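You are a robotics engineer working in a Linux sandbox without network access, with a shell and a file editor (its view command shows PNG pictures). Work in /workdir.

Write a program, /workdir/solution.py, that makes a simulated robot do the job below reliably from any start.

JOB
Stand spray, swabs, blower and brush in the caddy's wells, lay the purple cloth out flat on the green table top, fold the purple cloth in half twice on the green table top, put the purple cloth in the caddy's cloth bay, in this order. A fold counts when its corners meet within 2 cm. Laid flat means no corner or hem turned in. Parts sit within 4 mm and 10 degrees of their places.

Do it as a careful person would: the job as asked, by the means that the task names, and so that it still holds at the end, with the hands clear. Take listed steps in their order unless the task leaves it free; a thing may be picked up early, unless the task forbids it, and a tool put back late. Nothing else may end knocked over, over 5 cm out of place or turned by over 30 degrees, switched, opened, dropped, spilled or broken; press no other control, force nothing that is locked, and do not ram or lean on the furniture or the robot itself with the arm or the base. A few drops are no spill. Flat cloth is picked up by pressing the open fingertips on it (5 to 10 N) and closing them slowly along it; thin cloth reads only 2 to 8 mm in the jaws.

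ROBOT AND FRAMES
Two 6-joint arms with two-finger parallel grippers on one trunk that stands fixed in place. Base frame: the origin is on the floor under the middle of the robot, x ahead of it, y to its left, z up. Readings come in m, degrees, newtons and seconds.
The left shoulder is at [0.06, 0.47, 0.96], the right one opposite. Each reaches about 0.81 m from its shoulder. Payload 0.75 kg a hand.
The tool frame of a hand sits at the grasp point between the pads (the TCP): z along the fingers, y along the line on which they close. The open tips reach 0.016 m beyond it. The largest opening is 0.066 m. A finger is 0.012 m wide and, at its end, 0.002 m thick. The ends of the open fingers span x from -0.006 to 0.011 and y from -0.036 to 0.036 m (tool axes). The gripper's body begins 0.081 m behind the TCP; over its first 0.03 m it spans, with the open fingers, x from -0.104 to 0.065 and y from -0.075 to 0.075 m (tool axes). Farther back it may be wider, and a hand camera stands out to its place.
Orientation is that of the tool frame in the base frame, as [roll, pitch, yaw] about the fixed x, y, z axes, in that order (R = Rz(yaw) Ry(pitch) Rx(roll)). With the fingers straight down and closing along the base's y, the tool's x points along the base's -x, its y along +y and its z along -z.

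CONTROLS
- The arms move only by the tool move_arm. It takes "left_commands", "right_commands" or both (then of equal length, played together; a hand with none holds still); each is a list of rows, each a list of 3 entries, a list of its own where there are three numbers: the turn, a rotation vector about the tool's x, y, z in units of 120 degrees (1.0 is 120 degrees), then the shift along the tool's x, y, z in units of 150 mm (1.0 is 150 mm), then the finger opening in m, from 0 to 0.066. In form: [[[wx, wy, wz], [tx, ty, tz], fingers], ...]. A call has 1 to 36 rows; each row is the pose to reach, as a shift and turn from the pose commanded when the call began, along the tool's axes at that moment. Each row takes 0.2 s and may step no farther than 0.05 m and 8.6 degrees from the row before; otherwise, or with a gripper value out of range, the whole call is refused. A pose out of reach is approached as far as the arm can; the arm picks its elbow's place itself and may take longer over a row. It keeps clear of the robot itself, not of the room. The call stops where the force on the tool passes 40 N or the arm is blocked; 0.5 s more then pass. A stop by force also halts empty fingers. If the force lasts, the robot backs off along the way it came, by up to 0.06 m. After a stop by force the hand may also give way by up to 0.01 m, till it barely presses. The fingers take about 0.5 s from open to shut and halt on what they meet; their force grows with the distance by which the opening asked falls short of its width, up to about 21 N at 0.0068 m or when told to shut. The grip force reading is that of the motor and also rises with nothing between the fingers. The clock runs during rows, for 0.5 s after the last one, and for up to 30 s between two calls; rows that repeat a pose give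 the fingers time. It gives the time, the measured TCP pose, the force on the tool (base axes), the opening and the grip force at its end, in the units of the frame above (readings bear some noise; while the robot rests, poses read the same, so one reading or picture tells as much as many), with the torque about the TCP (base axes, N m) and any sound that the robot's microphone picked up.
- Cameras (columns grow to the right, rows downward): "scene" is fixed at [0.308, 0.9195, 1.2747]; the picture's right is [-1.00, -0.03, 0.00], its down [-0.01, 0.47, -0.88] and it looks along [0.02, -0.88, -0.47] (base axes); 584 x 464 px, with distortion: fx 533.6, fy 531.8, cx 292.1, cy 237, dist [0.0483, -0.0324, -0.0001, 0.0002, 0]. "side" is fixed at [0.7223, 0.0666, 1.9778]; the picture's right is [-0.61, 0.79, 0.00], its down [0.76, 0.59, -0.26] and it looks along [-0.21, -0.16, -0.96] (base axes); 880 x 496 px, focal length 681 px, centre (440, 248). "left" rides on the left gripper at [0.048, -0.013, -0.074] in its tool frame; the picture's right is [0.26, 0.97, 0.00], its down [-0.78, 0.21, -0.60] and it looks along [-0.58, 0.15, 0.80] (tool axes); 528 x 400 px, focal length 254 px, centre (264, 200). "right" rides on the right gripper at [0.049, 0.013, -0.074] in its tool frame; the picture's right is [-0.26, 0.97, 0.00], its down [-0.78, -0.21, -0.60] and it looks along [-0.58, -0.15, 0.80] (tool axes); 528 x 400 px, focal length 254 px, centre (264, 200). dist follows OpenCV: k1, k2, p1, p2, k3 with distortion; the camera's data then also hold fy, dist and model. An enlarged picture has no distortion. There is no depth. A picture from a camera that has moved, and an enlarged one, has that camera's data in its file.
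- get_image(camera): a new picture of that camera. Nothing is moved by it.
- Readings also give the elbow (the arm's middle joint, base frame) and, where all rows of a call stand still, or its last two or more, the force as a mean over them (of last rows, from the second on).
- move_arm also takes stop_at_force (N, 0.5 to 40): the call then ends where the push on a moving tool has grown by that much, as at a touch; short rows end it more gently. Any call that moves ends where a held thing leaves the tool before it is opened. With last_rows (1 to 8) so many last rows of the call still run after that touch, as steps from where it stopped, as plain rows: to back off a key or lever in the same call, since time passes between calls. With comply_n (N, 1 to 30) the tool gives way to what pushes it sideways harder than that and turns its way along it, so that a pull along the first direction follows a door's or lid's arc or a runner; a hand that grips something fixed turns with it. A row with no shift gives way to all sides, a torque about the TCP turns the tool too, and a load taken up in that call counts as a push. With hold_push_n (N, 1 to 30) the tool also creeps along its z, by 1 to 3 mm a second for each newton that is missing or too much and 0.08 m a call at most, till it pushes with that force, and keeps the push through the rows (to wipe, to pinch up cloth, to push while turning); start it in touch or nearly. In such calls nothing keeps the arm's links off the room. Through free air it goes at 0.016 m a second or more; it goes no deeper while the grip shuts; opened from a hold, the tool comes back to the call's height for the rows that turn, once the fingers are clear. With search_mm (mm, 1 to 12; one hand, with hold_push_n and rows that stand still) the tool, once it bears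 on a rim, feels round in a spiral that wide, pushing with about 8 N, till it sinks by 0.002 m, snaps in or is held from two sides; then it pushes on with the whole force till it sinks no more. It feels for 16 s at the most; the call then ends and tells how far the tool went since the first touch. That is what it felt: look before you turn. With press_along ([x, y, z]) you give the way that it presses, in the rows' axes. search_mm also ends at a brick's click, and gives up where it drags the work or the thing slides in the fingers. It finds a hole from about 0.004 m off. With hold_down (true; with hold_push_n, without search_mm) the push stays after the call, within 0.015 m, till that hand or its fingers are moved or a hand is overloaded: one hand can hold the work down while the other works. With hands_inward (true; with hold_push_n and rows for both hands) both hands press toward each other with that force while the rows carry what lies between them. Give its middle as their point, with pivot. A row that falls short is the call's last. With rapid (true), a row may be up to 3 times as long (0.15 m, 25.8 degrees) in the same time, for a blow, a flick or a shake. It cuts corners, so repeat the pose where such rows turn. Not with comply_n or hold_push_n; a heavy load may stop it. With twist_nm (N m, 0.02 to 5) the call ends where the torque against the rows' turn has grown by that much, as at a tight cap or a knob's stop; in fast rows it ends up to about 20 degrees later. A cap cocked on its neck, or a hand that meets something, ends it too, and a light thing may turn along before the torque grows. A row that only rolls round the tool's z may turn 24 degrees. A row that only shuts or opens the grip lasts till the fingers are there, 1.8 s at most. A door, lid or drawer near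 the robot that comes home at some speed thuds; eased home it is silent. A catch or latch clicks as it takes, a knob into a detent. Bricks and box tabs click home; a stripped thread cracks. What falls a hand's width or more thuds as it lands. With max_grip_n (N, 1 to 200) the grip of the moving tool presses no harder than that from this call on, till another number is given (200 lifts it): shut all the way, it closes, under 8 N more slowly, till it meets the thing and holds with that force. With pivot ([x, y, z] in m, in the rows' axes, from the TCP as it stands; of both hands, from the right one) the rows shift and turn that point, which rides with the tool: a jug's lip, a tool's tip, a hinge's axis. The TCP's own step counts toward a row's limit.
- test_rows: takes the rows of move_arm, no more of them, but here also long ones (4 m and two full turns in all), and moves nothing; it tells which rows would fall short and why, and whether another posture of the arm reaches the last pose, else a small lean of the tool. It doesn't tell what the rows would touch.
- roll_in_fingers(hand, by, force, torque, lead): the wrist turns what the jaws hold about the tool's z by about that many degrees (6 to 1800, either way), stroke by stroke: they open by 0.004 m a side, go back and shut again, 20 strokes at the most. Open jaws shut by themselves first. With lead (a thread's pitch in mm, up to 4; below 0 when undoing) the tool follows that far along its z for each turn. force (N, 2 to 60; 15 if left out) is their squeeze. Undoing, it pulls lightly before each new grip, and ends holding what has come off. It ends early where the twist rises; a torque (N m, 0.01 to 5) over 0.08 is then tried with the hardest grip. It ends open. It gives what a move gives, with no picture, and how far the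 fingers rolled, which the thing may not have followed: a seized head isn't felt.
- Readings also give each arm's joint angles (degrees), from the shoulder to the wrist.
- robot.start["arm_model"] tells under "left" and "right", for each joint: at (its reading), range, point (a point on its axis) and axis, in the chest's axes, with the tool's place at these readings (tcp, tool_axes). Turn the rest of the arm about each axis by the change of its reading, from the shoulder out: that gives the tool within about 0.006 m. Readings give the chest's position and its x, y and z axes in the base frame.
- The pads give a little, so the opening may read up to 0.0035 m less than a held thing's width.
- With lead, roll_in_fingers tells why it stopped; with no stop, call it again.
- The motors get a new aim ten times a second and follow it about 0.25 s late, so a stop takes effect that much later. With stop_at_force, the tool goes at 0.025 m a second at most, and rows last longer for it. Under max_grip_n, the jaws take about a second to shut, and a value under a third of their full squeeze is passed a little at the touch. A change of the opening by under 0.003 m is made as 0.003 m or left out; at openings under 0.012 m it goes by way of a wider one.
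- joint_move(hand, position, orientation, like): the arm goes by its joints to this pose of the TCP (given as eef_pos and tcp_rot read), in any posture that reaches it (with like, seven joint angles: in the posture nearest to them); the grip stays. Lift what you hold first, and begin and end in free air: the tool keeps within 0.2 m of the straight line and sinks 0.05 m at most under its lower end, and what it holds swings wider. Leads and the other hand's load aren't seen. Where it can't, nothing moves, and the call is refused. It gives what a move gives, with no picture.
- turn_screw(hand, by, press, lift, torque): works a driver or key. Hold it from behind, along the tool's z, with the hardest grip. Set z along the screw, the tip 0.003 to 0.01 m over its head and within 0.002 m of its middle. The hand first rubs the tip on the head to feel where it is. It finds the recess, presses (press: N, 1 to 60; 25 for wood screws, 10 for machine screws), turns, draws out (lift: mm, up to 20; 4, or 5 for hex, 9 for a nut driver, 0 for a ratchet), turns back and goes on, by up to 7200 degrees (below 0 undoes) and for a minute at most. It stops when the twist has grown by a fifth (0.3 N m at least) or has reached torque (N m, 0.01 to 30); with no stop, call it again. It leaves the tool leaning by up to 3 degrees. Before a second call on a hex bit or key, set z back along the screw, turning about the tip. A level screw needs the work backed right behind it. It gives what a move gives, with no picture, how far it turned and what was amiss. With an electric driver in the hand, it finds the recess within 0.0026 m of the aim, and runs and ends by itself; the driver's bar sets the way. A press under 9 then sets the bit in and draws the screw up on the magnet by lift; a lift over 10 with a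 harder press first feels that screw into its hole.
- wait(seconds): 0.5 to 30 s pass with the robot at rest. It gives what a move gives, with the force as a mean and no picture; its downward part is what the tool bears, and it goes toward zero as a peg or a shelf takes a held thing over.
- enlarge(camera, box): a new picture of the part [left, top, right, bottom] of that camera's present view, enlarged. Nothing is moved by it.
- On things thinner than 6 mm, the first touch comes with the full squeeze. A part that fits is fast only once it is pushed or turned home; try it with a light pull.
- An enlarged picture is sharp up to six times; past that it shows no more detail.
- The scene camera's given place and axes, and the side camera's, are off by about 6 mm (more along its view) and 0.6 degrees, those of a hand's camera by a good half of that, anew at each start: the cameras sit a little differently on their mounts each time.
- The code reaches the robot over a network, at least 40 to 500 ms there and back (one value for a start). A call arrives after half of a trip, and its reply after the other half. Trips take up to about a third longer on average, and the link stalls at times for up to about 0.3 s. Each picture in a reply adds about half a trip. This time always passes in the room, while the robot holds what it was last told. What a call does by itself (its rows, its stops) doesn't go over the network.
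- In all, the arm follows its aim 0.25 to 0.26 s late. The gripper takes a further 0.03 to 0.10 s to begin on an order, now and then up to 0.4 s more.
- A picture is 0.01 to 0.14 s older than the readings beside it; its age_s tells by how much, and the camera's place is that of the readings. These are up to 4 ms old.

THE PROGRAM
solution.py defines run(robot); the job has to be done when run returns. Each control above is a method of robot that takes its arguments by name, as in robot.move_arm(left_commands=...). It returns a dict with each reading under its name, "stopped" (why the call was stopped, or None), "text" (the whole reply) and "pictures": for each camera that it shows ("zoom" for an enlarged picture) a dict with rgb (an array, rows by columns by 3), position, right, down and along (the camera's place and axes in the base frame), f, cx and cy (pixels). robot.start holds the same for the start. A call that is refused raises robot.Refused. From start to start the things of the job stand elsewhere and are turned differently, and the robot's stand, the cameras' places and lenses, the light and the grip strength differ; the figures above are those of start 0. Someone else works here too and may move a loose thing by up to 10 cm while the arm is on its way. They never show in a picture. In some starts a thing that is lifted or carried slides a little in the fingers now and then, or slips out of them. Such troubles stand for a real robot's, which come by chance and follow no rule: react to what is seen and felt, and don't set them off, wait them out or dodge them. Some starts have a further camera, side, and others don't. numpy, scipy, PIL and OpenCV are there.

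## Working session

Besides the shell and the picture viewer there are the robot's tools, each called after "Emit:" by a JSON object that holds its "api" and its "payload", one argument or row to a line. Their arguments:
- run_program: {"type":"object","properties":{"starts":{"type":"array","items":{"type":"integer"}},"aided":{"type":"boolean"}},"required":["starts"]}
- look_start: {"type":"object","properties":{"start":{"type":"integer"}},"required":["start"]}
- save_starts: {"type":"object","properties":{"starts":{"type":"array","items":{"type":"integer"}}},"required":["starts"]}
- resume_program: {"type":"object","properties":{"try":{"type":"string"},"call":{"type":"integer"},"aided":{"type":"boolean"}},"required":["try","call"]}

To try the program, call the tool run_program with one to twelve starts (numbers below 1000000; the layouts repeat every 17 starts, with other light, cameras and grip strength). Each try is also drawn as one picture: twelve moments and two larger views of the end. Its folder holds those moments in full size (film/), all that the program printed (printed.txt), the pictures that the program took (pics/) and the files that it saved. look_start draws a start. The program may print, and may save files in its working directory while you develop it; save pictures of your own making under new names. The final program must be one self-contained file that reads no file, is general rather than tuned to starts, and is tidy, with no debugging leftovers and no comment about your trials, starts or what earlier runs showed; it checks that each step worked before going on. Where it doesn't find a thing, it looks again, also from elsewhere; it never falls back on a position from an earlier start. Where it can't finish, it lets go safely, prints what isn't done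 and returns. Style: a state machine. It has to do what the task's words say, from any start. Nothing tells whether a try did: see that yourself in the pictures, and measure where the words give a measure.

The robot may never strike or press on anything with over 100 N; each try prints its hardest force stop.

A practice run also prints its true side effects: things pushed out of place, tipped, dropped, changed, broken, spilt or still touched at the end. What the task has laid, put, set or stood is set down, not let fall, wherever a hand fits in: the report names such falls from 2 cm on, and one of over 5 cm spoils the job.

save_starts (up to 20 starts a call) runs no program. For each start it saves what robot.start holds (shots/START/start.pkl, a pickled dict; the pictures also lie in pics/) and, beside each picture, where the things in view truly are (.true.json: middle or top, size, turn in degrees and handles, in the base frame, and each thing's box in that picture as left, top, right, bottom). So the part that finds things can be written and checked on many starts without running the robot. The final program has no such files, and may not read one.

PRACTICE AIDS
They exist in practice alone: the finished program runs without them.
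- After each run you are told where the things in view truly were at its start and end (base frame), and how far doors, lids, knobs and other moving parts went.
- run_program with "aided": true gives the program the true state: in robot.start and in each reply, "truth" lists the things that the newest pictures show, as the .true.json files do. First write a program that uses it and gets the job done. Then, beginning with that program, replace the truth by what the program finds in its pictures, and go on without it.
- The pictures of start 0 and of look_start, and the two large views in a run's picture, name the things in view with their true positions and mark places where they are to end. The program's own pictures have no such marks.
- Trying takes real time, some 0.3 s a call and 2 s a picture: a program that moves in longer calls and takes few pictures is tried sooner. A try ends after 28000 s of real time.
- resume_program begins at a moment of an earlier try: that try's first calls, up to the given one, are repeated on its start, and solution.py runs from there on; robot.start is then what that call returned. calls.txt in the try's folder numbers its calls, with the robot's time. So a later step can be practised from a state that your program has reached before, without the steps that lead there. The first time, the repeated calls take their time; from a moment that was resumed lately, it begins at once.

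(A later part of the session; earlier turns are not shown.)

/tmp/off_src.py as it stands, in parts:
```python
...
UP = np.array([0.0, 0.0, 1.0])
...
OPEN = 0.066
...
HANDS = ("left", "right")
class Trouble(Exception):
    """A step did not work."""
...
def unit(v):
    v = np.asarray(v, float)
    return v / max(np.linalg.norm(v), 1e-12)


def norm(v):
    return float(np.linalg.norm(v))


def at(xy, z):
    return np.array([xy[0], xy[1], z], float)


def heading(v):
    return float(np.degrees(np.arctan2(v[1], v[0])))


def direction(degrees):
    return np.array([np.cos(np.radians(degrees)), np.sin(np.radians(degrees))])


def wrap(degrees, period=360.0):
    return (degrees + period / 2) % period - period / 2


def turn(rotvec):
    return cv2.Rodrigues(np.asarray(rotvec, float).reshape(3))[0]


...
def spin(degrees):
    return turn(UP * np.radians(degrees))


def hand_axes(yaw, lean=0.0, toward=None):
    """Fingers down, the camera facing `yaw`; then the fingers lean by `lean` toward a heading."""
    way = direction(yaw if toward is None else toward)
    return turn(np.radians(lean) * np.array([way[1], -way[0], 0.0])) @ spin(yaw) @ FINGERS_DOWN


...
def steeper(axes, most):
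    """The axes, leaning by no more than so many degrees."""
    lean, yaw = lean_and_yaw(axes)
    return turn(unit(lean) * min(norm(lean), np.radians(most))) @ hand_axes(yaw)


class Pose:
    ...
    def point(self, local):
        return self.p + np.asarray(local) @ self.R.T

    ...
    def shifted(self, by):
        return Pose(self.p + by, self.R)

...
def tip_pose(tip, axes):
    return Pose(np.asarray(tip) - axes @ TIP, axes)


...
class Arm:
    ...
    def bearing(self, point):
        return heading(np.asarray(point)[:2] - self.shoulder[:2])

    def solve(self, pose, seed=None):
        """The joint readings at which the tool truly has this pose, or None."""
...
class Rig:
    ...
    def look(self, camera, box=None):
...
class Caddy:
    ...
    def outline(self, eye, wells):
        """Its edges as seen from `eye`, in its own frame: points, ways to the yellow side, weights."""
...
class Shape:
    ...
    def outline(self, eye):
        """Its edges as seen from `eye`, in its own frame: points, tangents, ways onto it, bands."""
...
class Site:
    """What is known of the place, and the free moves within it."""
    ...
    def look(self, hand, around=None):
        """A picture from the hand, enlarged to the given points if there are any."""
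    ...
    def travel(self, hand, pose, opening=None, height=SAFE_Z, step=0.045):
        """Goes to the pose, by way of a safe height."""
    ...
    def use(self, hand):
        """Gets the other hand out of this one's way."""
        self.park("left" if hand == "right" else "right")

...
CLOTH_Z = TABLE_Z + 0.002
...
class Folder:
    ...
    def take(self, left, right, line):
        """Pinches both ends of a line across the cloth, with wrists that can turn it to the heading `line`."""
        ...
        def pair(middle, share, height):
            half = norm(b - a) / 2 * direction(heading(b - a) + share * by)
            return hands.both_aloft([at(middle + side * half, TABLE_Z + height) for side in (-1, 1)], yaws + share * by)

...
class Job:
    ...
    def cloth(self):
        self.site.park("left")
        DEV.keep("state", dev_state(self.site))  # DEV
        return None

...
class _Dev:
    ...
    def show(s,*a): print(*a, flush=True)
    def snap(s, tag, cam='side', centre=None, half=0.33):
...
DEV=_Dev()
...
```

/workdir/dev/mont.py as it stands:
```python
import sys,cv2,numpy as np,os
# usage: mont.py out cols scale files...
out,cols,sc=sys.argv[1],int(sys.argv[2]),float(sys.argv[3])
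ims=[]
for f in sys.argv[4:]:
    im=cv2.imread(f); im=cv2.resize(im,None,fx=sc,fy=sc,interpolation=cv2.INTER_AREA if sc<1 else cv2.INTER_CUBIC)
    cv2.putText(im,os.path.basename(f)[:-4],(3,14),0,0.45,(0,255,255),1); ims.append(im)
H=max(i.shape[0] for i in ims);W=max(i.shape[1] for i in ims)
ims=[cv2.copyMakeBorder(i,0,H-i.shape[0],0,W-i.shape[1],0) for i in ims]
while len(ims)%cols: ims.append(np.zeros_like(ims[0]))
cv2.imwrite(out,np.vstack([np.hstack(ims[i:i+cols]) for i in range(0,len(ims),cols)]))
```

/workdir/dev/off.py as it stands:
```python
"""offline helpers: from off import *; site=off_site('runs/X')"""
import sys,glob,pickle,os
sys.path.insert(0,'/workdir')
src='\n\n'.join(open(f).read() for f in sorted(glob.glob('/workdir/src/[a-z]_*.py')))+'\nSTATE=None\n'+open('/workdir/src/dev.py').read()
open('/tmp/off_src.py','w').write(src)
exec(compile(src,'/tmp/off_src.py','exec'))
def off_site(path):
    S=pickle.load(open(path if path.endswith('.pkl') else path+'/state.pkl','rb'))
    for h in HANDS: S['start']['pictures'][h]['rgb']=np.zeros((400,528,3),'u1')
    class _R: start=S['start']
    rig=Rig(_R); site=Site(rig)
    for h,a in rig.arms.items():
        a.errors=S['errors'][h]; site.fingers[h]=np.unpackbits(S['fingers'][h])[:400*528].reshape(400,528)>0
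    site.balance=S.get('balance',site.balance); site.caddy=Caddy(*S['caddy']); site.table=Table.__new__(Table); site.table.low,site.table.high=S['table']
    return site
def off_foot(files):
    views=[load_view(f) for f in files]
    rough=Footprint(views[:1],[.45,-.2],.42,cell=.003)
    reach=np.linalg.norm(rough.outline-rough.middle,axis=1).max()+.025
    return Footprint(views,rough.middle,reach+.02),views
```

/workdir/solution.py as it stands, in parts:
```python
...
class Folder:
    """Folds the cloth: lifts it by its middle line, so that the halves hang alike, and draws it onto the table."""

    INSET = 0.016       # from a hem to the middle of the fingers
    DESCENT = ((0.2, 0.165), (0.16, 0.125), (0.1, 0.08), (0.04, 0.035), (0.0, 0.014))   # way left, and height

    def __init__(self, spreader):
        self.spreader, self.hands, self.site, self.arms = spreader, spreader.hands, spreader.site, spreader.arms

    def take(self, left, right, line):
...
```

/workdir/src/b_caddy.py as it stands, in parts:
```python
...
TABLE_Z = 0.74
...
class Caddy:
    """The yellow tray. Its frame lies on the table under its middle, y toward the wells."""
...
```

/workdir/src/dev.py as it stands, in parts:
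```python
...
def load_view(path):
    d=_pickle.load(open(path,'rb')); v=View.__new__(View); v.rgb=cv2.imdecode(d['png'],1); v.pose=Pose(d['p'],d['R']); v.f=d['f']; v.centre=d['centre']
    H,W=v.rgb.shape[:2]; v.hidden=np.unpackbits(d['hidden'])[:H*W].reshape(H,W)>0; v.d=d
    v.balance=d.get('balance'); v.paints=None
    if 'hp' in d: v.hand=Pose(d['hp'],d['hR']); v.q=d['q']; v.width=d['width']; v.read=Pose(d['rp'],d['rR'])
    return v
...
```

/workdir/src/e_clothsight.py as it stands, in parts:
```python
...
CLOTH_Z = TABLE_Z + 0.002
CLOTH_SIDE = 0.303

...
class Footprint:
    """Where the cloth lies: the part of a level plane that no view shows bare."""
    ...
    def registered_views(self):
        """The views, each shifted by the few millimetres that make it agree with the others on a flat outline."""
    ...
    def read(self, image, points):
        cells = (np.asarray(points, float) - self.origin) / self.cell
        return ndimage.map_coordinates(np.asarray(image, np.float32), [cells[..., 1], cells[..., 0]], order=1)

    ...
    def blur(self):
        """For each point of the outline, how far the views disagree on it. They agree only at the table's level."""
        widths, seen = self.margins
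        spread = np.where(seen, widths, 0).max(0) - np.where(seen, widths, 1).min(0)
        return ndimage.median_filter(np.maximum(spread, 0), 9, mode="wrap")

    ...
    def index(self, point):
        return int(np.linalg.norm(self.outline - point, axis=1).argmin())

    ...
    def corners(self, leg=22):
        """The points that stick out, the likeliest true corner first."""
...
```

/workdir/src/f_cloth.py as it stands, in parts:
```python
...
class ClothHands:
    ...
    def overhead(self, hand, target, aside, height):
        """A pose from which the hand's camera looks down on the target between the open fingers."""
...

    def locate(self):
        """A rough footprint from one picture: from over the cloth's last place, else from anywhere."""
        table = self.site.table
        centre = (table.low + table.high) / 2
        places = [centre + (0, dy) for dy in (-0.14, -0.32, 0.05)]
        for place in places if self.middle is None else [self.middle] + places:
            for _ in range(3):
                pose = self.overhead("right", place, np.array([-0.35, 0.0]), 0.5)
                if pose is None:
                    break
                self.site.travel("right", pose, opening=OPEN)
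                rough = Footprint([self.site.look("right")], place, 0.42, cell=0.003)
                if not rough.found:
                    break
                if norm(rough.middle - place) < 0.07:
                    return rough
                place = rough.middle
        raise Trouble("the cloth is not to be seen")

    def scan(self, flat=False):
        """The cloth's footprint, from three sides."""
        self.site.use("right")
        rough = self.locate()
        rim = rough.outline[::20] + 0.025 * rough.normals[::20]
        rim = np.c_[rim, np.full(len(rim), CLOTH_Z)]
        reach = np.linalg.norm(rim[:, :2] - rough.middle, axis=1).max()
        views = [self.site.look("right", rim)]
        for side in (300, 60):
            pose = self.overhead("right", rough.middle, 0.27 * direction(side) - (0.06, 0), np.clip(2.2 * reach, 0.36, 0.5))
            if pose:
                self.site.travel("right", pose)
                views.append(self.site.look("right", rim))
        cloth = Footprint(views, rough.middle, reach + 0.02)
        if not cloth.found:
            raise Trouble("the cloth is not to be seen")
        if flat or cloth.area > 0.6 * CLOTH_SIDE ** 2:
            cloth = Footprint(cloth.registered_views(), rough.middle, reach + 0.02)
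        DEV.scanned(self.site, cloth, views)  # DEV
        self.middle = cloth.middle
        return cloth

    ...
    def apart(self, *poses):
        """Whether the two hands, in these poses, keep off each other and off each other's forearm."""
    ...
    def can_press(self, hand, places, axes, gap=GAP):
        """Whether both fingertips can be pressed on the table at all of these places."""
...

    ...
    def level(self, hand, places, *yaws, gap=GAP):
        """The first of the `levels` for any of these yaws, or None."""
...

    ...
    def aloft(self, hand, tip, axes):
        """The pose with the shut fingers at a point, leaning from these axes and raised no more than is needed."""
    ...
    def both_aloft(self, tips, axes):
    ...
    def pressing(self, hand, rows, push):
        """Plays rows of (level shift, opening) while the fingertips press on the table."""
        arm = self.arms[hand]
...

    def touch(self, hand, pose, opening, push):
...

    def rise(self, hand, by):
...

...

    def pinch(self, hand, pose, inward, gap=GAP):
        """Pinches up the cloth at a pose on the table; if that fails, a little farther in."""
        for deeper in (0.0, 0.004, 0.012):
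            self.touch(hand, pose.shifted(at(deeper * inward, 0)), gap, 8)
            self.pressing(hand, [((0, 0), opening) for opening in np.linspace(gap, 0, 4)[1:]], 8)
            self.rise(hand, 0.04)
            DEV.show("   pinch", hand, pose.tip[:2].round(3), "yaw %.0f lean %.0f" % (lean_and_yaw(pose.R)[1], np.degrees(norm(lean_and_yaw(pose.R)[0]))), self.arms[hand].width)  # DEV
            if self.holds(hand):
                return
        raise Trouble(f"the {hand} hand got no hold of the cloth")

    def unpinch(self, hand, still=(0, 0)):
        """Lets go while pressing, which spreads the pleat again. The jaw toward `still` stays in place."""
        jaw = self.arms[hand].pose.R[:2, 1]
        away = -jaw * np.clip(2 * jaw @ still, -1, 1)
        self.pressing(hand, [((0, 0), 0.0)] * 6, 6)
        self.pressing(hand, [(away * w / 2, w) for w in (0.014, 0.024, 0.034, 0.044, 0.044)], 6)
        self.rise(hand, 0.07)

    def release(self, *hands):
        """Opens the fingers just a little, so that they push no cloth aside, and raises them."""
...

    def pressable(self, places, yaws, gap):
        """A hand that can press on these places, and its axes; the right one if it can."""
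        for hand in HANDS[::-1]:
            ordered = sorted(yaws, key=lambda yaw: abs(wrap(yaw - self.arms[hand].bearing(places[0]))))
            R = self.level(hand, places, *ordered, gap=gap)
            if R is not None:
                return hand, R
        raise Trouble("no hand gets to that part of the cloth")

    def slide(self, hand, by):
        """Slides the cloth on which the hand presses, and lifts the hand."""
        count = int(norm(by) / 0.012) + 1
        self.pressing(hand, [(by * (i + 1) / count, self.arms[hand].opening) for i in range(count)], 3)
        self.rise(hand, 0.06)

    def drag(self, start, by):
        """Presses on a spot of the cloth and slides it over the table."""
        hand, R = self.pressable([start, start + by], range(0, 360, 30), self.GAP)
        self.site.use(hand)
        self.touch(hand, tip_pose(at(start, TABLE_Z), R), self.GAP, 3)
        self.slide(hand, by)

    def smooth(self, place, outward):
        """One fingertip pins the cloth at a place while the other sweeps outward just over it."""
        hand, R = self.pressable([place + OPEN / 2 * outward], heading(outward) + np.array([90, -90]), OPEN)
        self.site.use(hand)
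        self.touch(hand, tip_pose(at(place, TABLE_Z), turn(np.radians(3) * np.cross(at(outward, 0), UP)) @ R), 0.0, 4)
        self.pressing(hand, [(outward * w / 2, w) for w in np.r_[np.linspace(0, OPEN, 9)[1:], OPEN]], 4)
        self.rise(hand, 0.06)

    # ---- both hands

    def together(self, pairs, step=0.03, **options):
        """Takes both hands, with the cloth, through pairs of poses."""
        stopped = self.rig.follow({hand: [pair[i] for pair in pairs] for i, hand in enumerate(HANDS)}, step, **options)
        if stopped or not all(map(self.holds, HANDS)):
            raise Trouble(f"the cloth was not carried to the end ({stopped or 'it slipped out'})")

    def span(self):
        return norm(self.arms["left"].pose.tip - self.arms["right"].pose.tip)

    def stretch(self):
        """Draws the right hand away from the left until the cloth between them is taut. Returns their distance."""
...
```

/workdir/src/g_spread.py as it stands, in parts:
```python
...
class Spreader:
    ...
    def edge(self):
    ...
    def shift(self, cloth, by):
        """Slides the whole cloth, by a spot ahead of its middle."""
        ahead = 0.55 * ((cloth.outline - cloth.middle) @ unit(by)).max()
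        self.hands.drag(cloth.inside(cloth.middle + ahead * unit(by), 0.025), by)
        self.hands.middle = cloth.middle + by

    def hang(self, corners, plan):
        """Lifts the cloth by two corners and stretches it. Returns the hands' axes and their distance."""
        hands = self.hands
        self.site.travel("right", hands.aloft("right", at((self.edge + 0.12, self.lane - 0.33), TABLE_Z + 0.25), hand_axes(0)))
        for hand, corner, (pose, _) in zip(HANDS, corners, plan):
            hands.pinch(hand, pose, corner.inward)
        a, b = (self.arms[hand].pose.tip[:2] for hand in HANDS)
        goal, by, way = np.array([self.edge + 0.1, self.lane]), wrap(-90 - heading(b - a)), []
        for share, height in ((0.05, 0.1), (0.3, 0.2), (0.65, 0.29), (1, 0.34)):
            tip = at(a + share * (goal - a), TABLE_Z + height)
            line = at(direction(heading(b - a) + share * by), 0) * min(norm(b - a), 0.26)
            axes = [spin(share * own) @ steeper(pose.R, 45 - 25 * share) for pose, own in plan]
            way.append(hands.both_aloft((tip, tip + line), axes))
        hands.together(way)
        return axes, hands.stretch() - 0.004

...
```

```bash
cd /workdir && python3 - <<'EOF'
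p='src/e_clothsight.py'; s=open(p).read()
s=s.replace("CLOTH_SIDE = 0.303","CLOTH_SIDE = 0.31")
s+='''

class Sheet:
    """The four-sided shape of cloth that lies open or folded. Its corners run counter-clockwise."""

    def __init__(self, cloth):
        angle = cv2.minAreaRect(np.float32(cloth.outline))[2]
        lines = [self.hem(cloth, angle + 90 * k) for k in range(4)]
        self.corners = np.array([np.linalg.solve([a[0], b[0]], [a[1], b[1]]) for a, b in zip(lines[-1:] + lines, lines)])
        self.sides = np.linalg.norm(np.roll(self.corners, -1, 0) - self.corners, axis=1)
        self.fill = cloth.area / cv2.contourArea(np.float32(self.corners))
        self.outline, self.normals = cloth.outline, cloth.normals
        # how much is missing at each corner, and how far it stands up
        self.lacks = np.array([((cloth.outline - tip) @ unit(self.middle - tip)).min() for tip in self.corners])
        self.raised = np.array([np.sort(cloth.blur.take(cloth.index(tip) + np.arange(-25, 26), mode="wrap"))[-18]
                                for tip in self.corners])

    @staticmethod
    def hem(cloth, facing):
        """The straight side that faces about this way: its outward normal, and its offset along that."""
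        points = cloth.outline[cloth.normals @ direction(facing) > 0.8]
        if len(points) < 20:
            return direction(facing), (cloth.outline @ direction(facing)).max()
        normals = direction(facing + np.arange(-12, 12.1, 0.5)).T
        offsets = normals @ points.T
        marks = offsets.max(1)[:, None] - np.arange(0, 0.03, 0.001)
        beyond = offsets[:, None] - marks[..., None]
        support = np.exp(-0.5 * (beyond / 0.002) ** 2).sum(2) - (beyond > 0.005).sum(2)
        i, j = np.unravel_index(support.argmax(), support.shape)
        return normals[i], marks[i, j] + np.mean(beyond[i, j][abs(beyond[i, j]) < 0.004])

    @property
    def middle(self):
        return self.corners.mean(0)

    def side_facing(self, way):
        """The number of the side that faces most this way. Side k runs from corner k to the next."""
        return int(np.argmax([unit(self.on_side(k) - self.middle) @ way for k in range(4)]))

    def on_side(self, k, share=0.5):
        return self.corners[k % 4] + share * (self.corners[(k + 1) % 4] - self.corners[k % 4])

    def moved_onto(self, cloth, by, edge):
        """The same shape after a slide of about `by`, fitted to as much of it as lies beyond the table's edge."""
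        def placed(x, points):
            return self.middle + by + x[:2] + (points - self.middle) @ spin(x[2] * 200)[:2, :2].T

        keep = np.nonzero(self.outline[:, 0] + by[0] > edge + 0.03)[0][::4]
        depth = (ndimage.distance_transform_edt(cloth.mask) - ndimage.distance_transform_edt(~cloth.mask)) * cloth.cell
        x = np.zeros(3)
        for scale in (0.01, 0.002):
            x = least_squares(lambda x: cloth.read(depth, placed(x, self.outline[keep])), x, loss="cauchy",
                              f_scale=scale, diff_step=None, jac="3-point", x_scale=0.01).x
        other = copy.copy(self)
        other.corners, other.outline = placed(x, self.corners), placed(x, self.outline)
        other.misfit = np.percentile(abs(cloth.read(depth, other.outline[keep])), 85)
        return other
'''
open(p,'w').write(s)
EOF
cat > dev/t_sheet.py <<'EOF'
import sys; sys.path.insert(0,'/workdir/dev')
from off import *
for run in sys.argv[1:]:
    fs=sorted(glob.glob('/workdir/runs/%s/v*_scan.pkl'%run))
    for i in range(0,len(fs)-2,3):
        fp,views=off_foot(fs[i:i+3])
        if fp.area>.6*CLOTH_SIDE**2: fp=Footprint(fp.registered_views(),fp.middle,len(fp.mask)*.0005)
        s=Sheet(fp); t=views[-1].d['truth'].get('purple cloth')
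        print(run,i//3,'area %.2f fill %.2f'%(fp.area/CLOTH_SIDE**2,s.fill),'sides',(s.sides*1e3).round(),'lacks',(s.lacks*1e3).round(),'raised',(s.raised*1e3).round(1))
        if t:
            T=np.array(t['own_corners']); j=[np.linalg.norm(T[:,:2]-c,axis=1).argmin() for c in s.corners]
            print('      open',t['lies_open'],'true dist',(np.linalg.norm(T[j,:2]-s.corners,axis=1)*1e3).round(),'z',((T[j,2]-.74)*1e3).round())
EOF
python3 dev/t_sheet.py 021_start3 033_start3 036_start3 040_start3 043_start3 045_start3 047_start3 048_start3 2>&1 | tail -50
```

```text
Traceback (most recent call last):
  File "/workdir/dev/t_sheet.py", line 6, in <module>
    fp,views=off_foot(fs[i:i+3])
             ~~~~~~~~^^^^^^^^^^^
  File "/workdir/dev/off.py", line 18, in off_foot
    rough=Footprint(views[:1],[.45,-.2],.42,cell=.003)
  File "/tmp/off_src.py", line 1509, in __init__
    self.layers = np.array([view.sample(purpleness(view), grid) for view in views])
                                        ~~~~~~~~~~^^^^^^
  File "/tmp/off_src.py", line 1486, in purpleness
    r, g, b, _ = shares(view.rgb * (view.balance / view.balance.mean()), 0.6)
                                                   ^^^^^^^^^^^^^^^^^
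AttributeError: 'NoneType' object has no attribute 'mean'
```

```bash
cd /workdir && sed -i "s/    v.balance=d.get('balance'); v.paints=None/    v.balance=d.get('balance'); v.balance=np.ones(3,'f') if v.balance is None else v.balance; v.paints=None/" src/dev.py && python3 dev/t_sheet.py 033_start3 036_start3 040_start3 043_start3 045_start3 047_start3 048_start3 2>&1 | tail -50
```

```text
033_start3 0 area 0.87 fill 1.00 sides [313. 268. 292. 284.] lacks [26.  1.  1. -9.] raised [0.6 2.  2.2 2.6]
      open 0.84 true dist [44.  4. 24. 24.] z [23.  1.  1.  1.]
033_start3 1 area 0.88 fill 0.99 sides [277. 306. 275. 311.] lacks [ 3.  8.  8. 26.] raised [0.6 0.7 3.5 1.4]
      open 0.84 true dist [ 8. 53. 41. 52.] z [1. 1. 2. 1.]
033_start3 2 area 0.97 fill 0.97 sides [315. 305. 304. 311.] lacks [ 4. 38.  2. 26.] raised [1.9 1.7 1.6 0.9]
      open 0.93 true dist [ 7. 77.  3. 52.] z [ 1. 11.  7.  1.]
036_start3 0 area 0.98 fill 1.00 sides [310. 301. 307. 312.] lacks [ 5.  1.  4. 26.] raised [2.2 4.9 1.3 0.9]
      open 0.94 true dist [ 8.  8.  3. 52.] z [ 1. 18.  6.  1.]
036_start3 1 area 0.51 fill 1.00 sides [156. 313. 151. 323.] lacks [ 5. -2. -0.  4.] raised [ 8.3  6.7  2.5 12.9]
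      open 0.5 true dist [  5. 148. 149.   2.] z [17. 15.  4.  4.]
036_start3 2 area 0.31 fill 0.90 sides [193. 190. 141. 224.] lacks [37. 28.  3. -1.] raised [5.7 3.3 1.8 7.5]
      open 0.31 true dist [ 49. 112. 122.   5.] z [10.  1.  1. 19.]
040_start3 0 area 0.28 fill 0.96 sides [157. 160. 167. 183.] lacks [-0. 18.  2. 18.] raised [ 1.9  4.   6.5 12.3]
      open 0.28 true dist [ 11. 152. 149. 101.] z [ 1. 25.  0.  0.]
043_start3 0 area 0.97 fill 0.97 sides [316. 305. 305. 310.] lacks [ 4. 37.  3. 26.] raised [2.7 0.  1.1 0.7]
      open 0.93 true dist [ 6. 77.  3. 52.] z [ 1. 11.  7.  1.]
043_start3 1 area 0.35 fill 0.87 sides [269. 124. 293. 155.] lacks [ 0. 14. -8. 13.] raised [ 2.1  4.9 13.8  6.5]
      open 0.37 true dist [ 5. 49. 22. 35.] z [   2.    6. -141. -133.]
045_start3 0 area 0.97 fill 0.98 sides [315. 304. 304. 310.] lacks [ 3. 36.  3. 26.] raised [2.9 0.  1.  0.8]
      open 0.93 true dist [ 6. 77.  3. 52.] z [ 1. 11.  7.  1.]
045_start3 1 area 0.97 fill 0.97 sides [303. 309. 314. 314.] lacks [ 2. 35.  4. 29.] raised [2.5 2.1 1.2 1.5]
      open 0.94 true dist [ 6. 75.  2. 58.] z [ 1. 10.  7.  1.]
047_start3 0 area 0.97 fill 0.98 sides [314. 306. 306. 309.] lacks [ 2. 36.  4. 26.] raised [2.8 0.  1.2 0.9]
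      open 0.93 true dist [ 5. 77.  3. 52.] z [ 1. 11.  7.  1.]
047_start3 1 area 0.97 fill 0.97 sides [302. 310. 313. 315.] lacks [ 2. 34.  4. 29.] raised [2.5 2.  1.2 1.6]
      open 0.94 true dist [ 6. 74.  1. 58.] z [ 1. 10.  7.  1.]
047_start3 2 area 0.89 fill 1.00 sides [287. 294. 286. 304.] lacks [ 1. 16.  5.  2.] raised [1.  3.3 0.  2.3]
      open 0.85 true dist [ 5. 45. 16.  5.] z [ 3. 19. 10.  1.]
048_start3 0 area 0.26 fill 0.96 sides [137. 176. 179. 156.] lacks [ 7.  0. 25.  1.] raised [3.9 5.3 2.6 2.1]
      open 0.26 true dist [139. 151.  99.   7.] z [1. 1. 1. 2.]
```

```bash
cd /workdir && grep -n -A4 "def home" runs/036_start3/solution.py runs/042_start3/solution.py; python3 - <<'EOF'
import sys; sys.path.insert(0,'/workdir/dev')
from off import *
site=off_site('/workdir/runs/036_start3'); print(site.table.low,site.table.high,site.caddy.place)
EOF
python3 dev/mont.py dev/m.png 4 1 runs/042_start3/d*.png; ls states
```

```text
runs/036_start3/solution.py:1835:    def home(self):
runs/036_start3/solution.py-1836-        """Where the cloth's near left corner belongs: by the table's near edge, clear of the caddy."""
runs/036_start3/solution.py-1837-        caddy = self.site.caddy.pose.p[1] - Caddy.HALF[1]
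runs/036_start3/solution.py-1838-        return np.array([max(self.site.table.low[0] + 0.022, Site.STAND_X + 0.075), caddy - 0.05])
runs/036_start3/solution.py-1839-
--
runs/042_start3/solution.py:1836:    def home(self):
runs/042_start3/solution.py-1837-        """Where the cloth's near left corner belongs: by the table's near edge, clear of the caddy."""
runs/042_start3/solution.py-1838-        caddy = self.site.caddy.pose.p[1] - Caddy.HALF[1]
runs/042_start3/solution.py-1839-        return np.array([max(self.site.table.low[0] + 0.022, Site.STAND_X + 0.075), caddy - 0.05])
runs/042_start3/solution.py-1840-
[ 0.276 -0.644] [0.796 0.424] [ 0.4977  0.1925 -0.001 ]
0.pkl
12.pkl
2.pkl
3.pkl
4.pkl
8.pkl
```

View /workdir/dev/m.png

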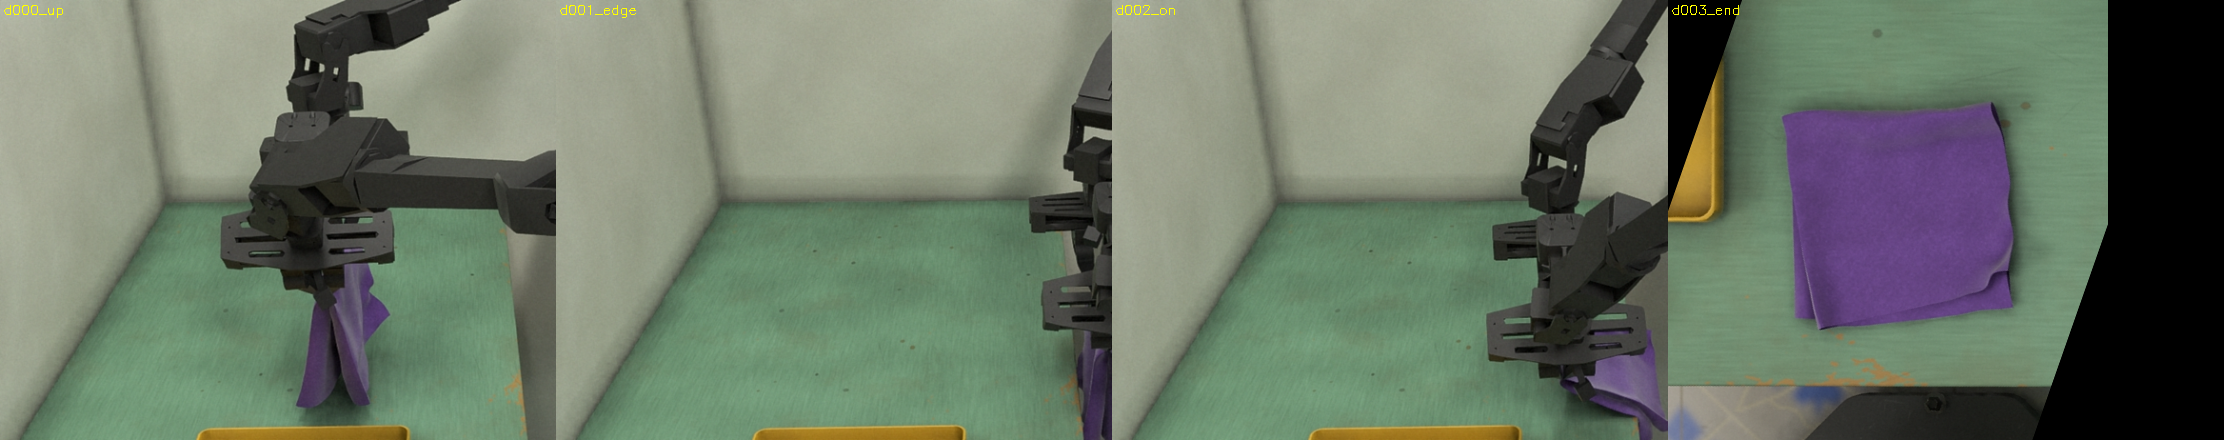

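```bash
cd /workdir && cat > src/h_fold.py <<'EOF'
# ------------------------------------------------------------------ folding the cloth

class Folder:
    """Folds the cloth: lifts it by its middle line, so that the halves hang alike, and draws it onto the table."""

    WIDE = 0.064        # the opening with which two layers are pinched
    AROUND = 0.05       # the opening with which a folded edge is taken
    HIGH = 0.17         # how high the hands hold a hanging half
    DESCENT = ((0.18, 0.16), (0.15, 0.125), (0.1, 0.08), (0.04, 0.035), (0.0, 0.014))   # way left, and height

    def __init__(self, spreader):
        self.spreader, self.hands, self.site, self.arms = spreader, spreader.hands, spreader.site, spreader.arms

    # ---- where to take hold

    def grips(self, places, gap, turning=0, tilt=0):
        """For each hand a pose on the table, with the jaws across the line between the places; or None."""
        line, choices = heading(places[1] - places[0]), []
        for hand, place in zip(HANDS, places):
            wrists = {yaw: wrap(yaw - self.arms[hand].bearing(place)) for yaw in (line, line + 180)}
            options = [((wrist / 300) ** 2 + (lean / 60) ** 2, turn(at(np.radians(tilt) * direction(line), 0)) @ hand_axes(yaw, lean))
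                       for yaw, wrist in wrists.items() if max(abs(wrist), abs(wrist + turning)) < 145
                       for lean in self.hands.LEANS]
            choices.append([(cost, tip_pose(at(place, TABLE_Z), R)) for cost, R in options
                            if self.hands.can_press(hand, [place], R, gap)])
            if not choices[-1]:
                return None
        pairs = sorted(itertools.product(*choices), key=lambda pair: pair[0][0] + pair[1][0])
        return next(((a, b) for (_, a), (_, b) in pairs if self.hands.apart(a, b.shifted(0.02 * UP))), None)

    @staticmethod
    def across(sheet, side, insets):
        """Two places on the line from the middle of a side to the middle of the opposite one."""
        a, b = sheet.on_side(side), sheet.on_side(side + 2)
        return np.array([a + insets[0] * unit(b - a), b + insets[1] * unit(a - b)])

    def first_grips(self, sheet, shift=0):
        for side in sheet.side_facing(direction(100)), sheet.side_facing(direction(190)):
            places = self.across(sheet, side, (0.016, 0.016)) + shift
            poses = self.grips(places, self.hands.GAP, wrap(-heading(places[1] - places[0])))
            if poses:
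                return poses
        return None

    def second_grips(self, sheet, shift=0):
        return self.grips(self.across(sheet, sheet.side_facing(direction(90)), (0.02, 0.024)) + shift, self.WIDE)

    def last_grips(self, sheet, shift=0):
        """Around the far edge, the closed one: one fingertip just beyond it and a little lower."""
        side = sheet.side_facing(direction(0))
        a, b = sheet.on_side(side, 0.85), sheet.on_side(side, 0.15)
        inward = (self.AROUND / 2 - 0.008) * direction(heading(b - a) - 90)
        return self.grips(np.array([a, b]) + inward + shift, self.AROUND, tilt=-7)

    def slide_for(self, sheet, grips):
        """The slide that brings the grips within reach; it takes the cloth over the table's edge only if it must."""
        spreader = self.spreader
        for overhang, gap in itertools.product((-0.01, 0.01, 0.025, 0.045), (0.026, 0.016, 0.04)):
            x = max(spreader.edge - overhang, Site.STAND_X + 0.03) - sheet.outline[:, 0].min()
            beside = sheet.outline[:, 0] + x > self.site.caddy.pose.p[0] - Caddy.HALF[0] - 0.015
            by = np.array([x, spreader.wall - gap - sheet.outline[beside, 1].max()])
            if all(grips(sheet, by + slack) for slack in ((0, 0), (0.004, -0.004), (0, 0.003))):
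                return by
        raise Trouble("the hands cannot both get to the cloth")

    def within_reach(self, sheet, grips):
        """The poses in which to take hold, after sliding the cloth nearer if need be."""
        for _ in range(3):
            poses = grips(sheet)
            if poses:
                return poses
            by = self.slide_for(sheet, grips)
            ahead = min(0.4 * ((sheet.outline - sheet.middle) @ unit(by)).max(), 0.06)
            self.hands.drag(sheet.middle + ahead * unit(by), by)
            sheet = sheet.moved_onto(self.hands.scan(flat=True), by, self.spreader.edge)
            DEV.show("   nearer", by, "misfit %.4f" % sheet.misfit)  # DEV
            if sheet.misfit > 0.008:
                break
        raise Trouble("the cloth could not be slid within reach")

    # ---- drawing it down

    def carry(self, marks, most=45):
        """Takes what both hands hold through marks of (the left hand's place, the heading of their line, height)."""
        a, b = (self.arms[hand].pose.tip[:2] for hand in HANDS)
        axes, span = [steeper(self.arms[hand].pose.R, most) for hand in HANDS], norm(b - a) + 0.004
        marks = [(a, heading(b - a), 0.08), (a, heading(b - a), self.HIGH)] + marks
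        way = [self.hands.both_aloft([at(place + aside * direction(line), TABLE_Z + height) for aside in (0, span)],
                                     [spin(line - heading(b - a)) @ R for R in axes]) for place, line, height in marks]
        DEV.way(self, way)  # DEV
        self.hands.together(way[:2])
        DEV.snap("up", "scene"); DEV.show("   widths", [a.width for a in self.arms.values()])  # DEV
        self.hands.together(way[2:])
        DEV.snap("down")  # DEV
        self.hands.release(*HANDS)

    def over_edge(self, y):
        """Marks that let the folded cloth hang before the table and start to draw it over the near edge."""
        edge, brink = self.spreader.edge, self.spreader.brink
        if brink < edge:
            way = ((brink, self.HIGH), (brink, 0.07), (edge + 0.02, 0.05), (edge + 0.07, 0.045))
        else:
            way = ((brink, self.HIGH), (brink, 0.15), (brink + 0.03, 0.11), (brink + 0.075, 0.07))
        return [(np.array([x, y]), -90, height) for x, height in way]

    # ---- the steps

    def fold_once(self, sheet):
        """Leaves a strip that runs away from the robot, its closed edge toward the caddy."""
        hands, poses = self.hands, self.within_reach(sheet, self.first_grips)
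        along = unit(poses[1].tip - poses[0].tip)[:2]
        hands.make_way()
        for hand, pose, inward in zip(HANDS, poses, (along, -along)):
            hands.pinch(hand, pose, inward)
        a, b = (self.arms[hand].pose.tip[:2] for hand in HANDS)
        goal = np.array([max(self.spreader.edge, Site.STAND_X + 0.07) + 0.03, self.spreader.lane])
        start, line = goal - (0, self.DESCENT[0][0]), heading(b - a)
        self.carry([(a + share * (start - a), line * (1 - share), self.HIGH) for share in (0.25, 0.5, 0.75, 1)]
                   + [(goal - (0, left), 0, height) for left, height in self.DESCENT], most=10)
        hands.middle = goal + (0.14, -0.06)

    def pinch_both_layers(self, pose, inward):
        """Pinches the strip at its open edge. The jaws' width tells whether they have both layers, and neatly."""
        for deeper in (0.0, 0.008, -0.004):
            self.hands.pinch("right", pose.shifted(at(deeper * inward, 0)), inward, self.WIDE)
            if 0.0021 < self.arms["right"].width < 0.005:
                return
            self.hands.unpinch("right", gap=self.WIDE)
        raise Trouble("the two layers of the cloth could not be pinched together")

    def fold_again(self, sheet):
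        """Leaves a square by the near edge, its newly closed edge on the far side."""
        hands, (left, right) = self.hands, self.within_reach(sheet, self.second_grips)
        along = unit(right.tip - left.tip)[:2]
        self.site.use("right")
        self.pinch_both_layers(right, -along)
        hands.pinch("left", left, along, self.WIDE)
        lane = self.spreader.lane
        marks = self.over_edge(lane)
        end = marks[-1][0] + (0.07 if self.spreader.brink < self.spreader.edge else 0.11, 0)
        self.carry(marks + [(end - (0.03, 0), -90, 0.03), (end, -90, 0.014)])
        hands.middle = end - (0.05, 0.055)

    def stow(self, sheet):
        """Takes the folded cloth by its closed edge and draws it over the caddy's rim into the bay."""
        hands, poses = self.hands, self.within_reach(sheet, self.last_grips)
        self.site.use("right")
        for hand, pose in zip(HANDS[::-1], poses[::-1]):
            hands.pinch(hand, pose, unit(sheet.middle - pose.tip[:2]), self.AROUND, push=4)
        caddy, aside = self.site.caddy, Caddy.BAY[1] + hands.span() / 2
        way = [(caddy.pose.point([x, aside, 0])[:2], np.degrees(caddy.place[2]) - 90, height)
               for x, height in ((-0.095, 0.06), (-0.02, 0.05), (0.03, 0.035), (0.052, 0.024))]
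        self.carry(self.over_edge(way[0][0][1])[:-1] + way, most=10)
        hands.middle = caddy.pose.point([*Caddy.BAY, 0])[:2]
EOF
python3 - <<'EOF'
import re
p='/workdir/src/f_cloth.py'; s=open(p).read()
s=s.replace('''    def locate(self):
        """A rough footprint from one picture: from over the cloth's last place, else from anywhere."""''','''    def locate(self, hand):
        """A rough footprint from one picture: from over the cloth's last place, else from anywhere."""''')
s=s.replace('''        places = [centre + (0, dy) for dy in (-0.14, -0.32, 0.05)]
        for place in places if self.middle is None else [self.middle] + places:
            for _ in range(3):
                pose = self.overhead("right", place, np.array([-0.35, 0.0]), 0.5)
                if pose is None:
                    break
                self.site.travel("right", pose, opening=OPEN)
                rough = Footprint([self.site.look("right")], place, 0.42, cell=0.003)''','''        places = [centre + (0, dy) for dy in (-0.14, -0.32, 0.05, 0.25)]
        for place in places if self.middle is None else [self.middle] + places:
            for _ in range(3):
                pose = self.overhead(hand, place, np.array([-0.35, 0.0]), 0.5)
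                if pose is None:
                    break
                self.site.travel(hand, pose, opening=OPEN)
                rough = Footprint([self.site.look(hand)], place, 0.42, cell=0.003)''')
s=s.replace('''    def scan(self, flat=False):
        """The cloth's footprint, from three sides."""
        self.site.use("right")
        rough = self.locate()''','''    def scan(self, flat=False, hand="right", z=CLOTH_Z):
        """The cloth's footprint, from three sides."""
        self.site.use(hand)
        rough = self.locate(hand)''')
s=s.replace('''        views = [self.site.look("right", rim)]
        for side in (300, 60):
            pose = self.overhead("right", rough.middle, 0.27 * direction(side) - (0.06, 0), np.clip(2.2 * reach, 0.36, 0.5))
            if pose:
                self.site.travel("right", pose)
                views.append(self.site.look("right", rim))
        cloth = Footprint(views, rough.middle, reach + 0.02)''','''        views = [self.site.look(hand, rim)]
        for side in (300, 60):
            pose = self.overhead(hand, rough.middle, 0.27 * direction(side) - (0.06, 0), np.clip(2.2 * reach, 0.36, 0.5))
            if pose:
                self.site.travel(hand, pose)
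                views.append(self.site.look(hand, rim))
        cloth = Footprint(views, rough.middle, reach + 0.02, z=z)''')
s=s.replace("cloth = Footprint(cloth.registered_views(), rough.middle, reach + 0.02)","cloth = Footprint(cloth.registered_views(), rough.middle, reach + 0.02, z=z)")
s=s.replace('''    def pinch(self, hand, pose, inward, gap=GAP):
        """Pinches up the cloth at a pose on the table; if that fails, a little farther in."""
        for deeper in (0.0, 0.004, 0.012):
            self.touch(hand, pose.shifted(at(deeper * inward, 0)), gap, 8)
            self.pressing(hand, [((0, 0), opening) for opening in np.linspace(gap, 0, 4)[1:]], 8)''','''    def pinch(self, hand, pose, inward, gap=GAP, push=8):
        """Pinches up the cloth at a pose on the table; if that fails, a little farther in."""
        for deeper in (0.0, 0.004, 0.012):
            self.touch(hand, pose.shifted(at(deeper * inward, 0)), gap, push)
            self.pressing(hand, [((0, 0), opening) for opening in np.arange(int(gap / 0.0125))[::-1] * 0.0125], push)''')
s=s.replace('''    def unpinch(self, hand, still=(0, 0)):''','''    def unpinch(self, hand, still=(0, 0), gap=GAP):''')
s=s.replace('''[(away * w / 2, w) for w in (0.014, 0.024, 0.034, 0.044, 0.044)], 6)''','''[(away * w / 2, w) for w in np.minimum(np.arange(0.014, gap + 0.02, 0.01), gap + 0.004)], 6)''')
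s=s.replace('''        for hand in HANDS[::-1]:
            ordered = sorted(yaws, key=lambda yaw: abs(wrap(yaw - self.arms[hand].bearing(places[0]))))
            R = self.level(hand, places, *ordered, gap=gap)
            if R is not None:
                return hand, R
        raise Trouble("no hand gets to that part of the cloth")

    def slide(self, hand, by):
        """Slides the cloth on which the hand presses, and lifts the hand."""
        count = int(norm(by) / 0.012) + 1
        self.pressing(hand, [(by * (i + 1) / count, self.arms[hand].opening) for i in range(count)], 3)
        self.rise(hand, 0.06)

    def drag(self, start, by):
        """Presses on a spot of the cloth and slides it over the table."""
        hand, R = self.pressable([start, start + by], range(0, 360, 30), self.GAP)
        self.site.use(hand)
        self.touch(hand, tip_pose(at(start, TABLE_Z), R), self.GAP, 3)
        self.slide(hand, by)

    def smooth(self, place, outward):
        """One fingertip pins the cloth at a place while the other sweeps outward just over it."""
        hand, R = self.pressable([place + OPEN / 2 * outward], heading(outward) + np.array([90, -90]), OPEN)
        self.site.use(hand)
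        self.touch(hand, tip_pose(at(place, TABLE_Z), turn(np.radians(3) * np.cross(at(outward, 0), UP)) @ R), 0.0, 4)
        self.pressing(hand, [(outward * w / 2, w) for w in np.r_[np.linspace(0, OPEN, 9)[1:], OPEN]], 4)
        self.rise(hand, 0.06)
''','''        for hand in HANDS[::-1]:
            ordered = sorted(yaws, key=lambda yaw: abs(wrap(yaw - self.arms[hand].bearing(places[0]))))
            R = self.level(hand, places, *ordered, gap=gap)
            if R is not None:
                return hand, R
        return None

    def slide(self, hand, by):
        """Slides the cloth on which the hand presses, and lifts the hand."""
        arm = self.arms[hand]
        goal = arm.pose.tip[:2] + by
        for _ in range(2):
            rest = goal - arm.pose.tip[:2]
            count = min(int(norm(rest) / 0.012) + 1, 36)
            if norm(rest) > 0.004:
                self.pressing(hand, [(rest * (i + 1) / count, arm.opening) for i in range(count)], 3)
        self.rise(hand, 0.06)

    def drag(self, start, by):
        """Presses on a spot of the cloth and slides it over the table, as far as one hand gets."""
        for share in (1, 0.7, 0.4):
            found = self.pressable([start, start + share * by], range(0, 360, 30), self.GAP)
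            if found:
                self.site.use(found[0])
                self.touch(found[0], tip_pose(at(start, TABLE_Z), found[1]), self.GAP, 3)
                self.slide(found[0], share * by)
                self.middle = self.middle + share * by
                return
        raise Trouble("no hand gets to that part of the cloth")

    def smooth(self, place, outward):
        """One fingertip pins the cloth at a place while the other sweeps outward just over it. Returns whether it could."""
        for way in heading(outward) + np.array([0, 20, -20, 40, -40]):
            out = direction(way)
            found = self.pressable([place + OPEN / 2 * out], (way + 90, way - 90), OPEN)
            if found and self.can_press(found[0], [place], found[1], 0.0):
                hand, R = found[0], turn(np.radians(3) * np.cross(at(out, 0), UP)) @ found[1]
                self.site.use(hand)
                self.touch(hand, tip_pose(at(place, TABLE_Z), R), 0.0, 4)
                self.pressing(hand, [(out * w / 2, w) for w in np.r_[np.linspace(0, OPEN, 9)[1:], OPEN]], 4)
                self.rise(hand, 0.06)
                return True
        return False
''')
s=s.replace('''    def span(self):''','''    def make_way(self):
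        """Takes the right hand to where it waits for the left one to take hold."""
        tip = at((self.site.table.low[0] + 0.13, self.site.caddy.pose.p[1] - 0.55), TABLE_Z + 0.25)
        self.site.travel("right", self.aloft("right", tip, hand_axes(0)))

    def span(self):''')
open(p,'w').write(s)

p='/workdir/src/g_spread.py'; s=open(p).read()
s=s.replace('''    @property
    def lane(self):
        """The y along which the left hand draws the cloth, past the caddy."""
        return self.site.caddy.pose.point(np.r_[Caddy.HALF, 0] * [[1, -1, 0], [-1, -1, 0]])[:, 1].min() - 0.046
''','''    @property
    def wall(self):
        """The y at which the caddy begins."""
        return self.site.caddy.pose.point(np.r_[Caddy.HALF, 0] * [[1, -1, 0], [-1, -1, 0]])[:, 1].min()

    @property
    def lane(self):
        """The y along which the left hand draws the cloth, past the caddy."""
        return self.wall - 0.046
''')
s=s.replace('''        self.site.travel("right", hands.aloft("right", at((self.edge + 0.12, self.lane - 0.33), TABLE_Z + 0.25), hand_axes(0)))
''','''        hands.make_way()
''')
s=s.replace('''        self.hands.middle = cloth.middle + by
''','')
open(p,'w').write(s)
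EOF
sed -n 1,60p src/b_things.py | head -5; grep -n "def inset" -A6 src/b_caddy.py
```

```text
# ------------------------------------------------------------------ the four things

TABLE_TINT = np.array([0.29, 0.40, 0.31])
# red and green share, and brightness beside the table's, once the picture is balanced on the table
PAINTS = {"table": (0.29, 0.40, 0.9), "blue": (0.215, 0.36, 0.95), "red": (0.6, 0.21, 0.6),
223:    def inset(self, points):
224-        """How far inside the edges the points lie."""
225-        xy = np.asarray(points)[..., :2]
226-        return np.minimum(xy - self.low, self.high - xy).min(-1)
```

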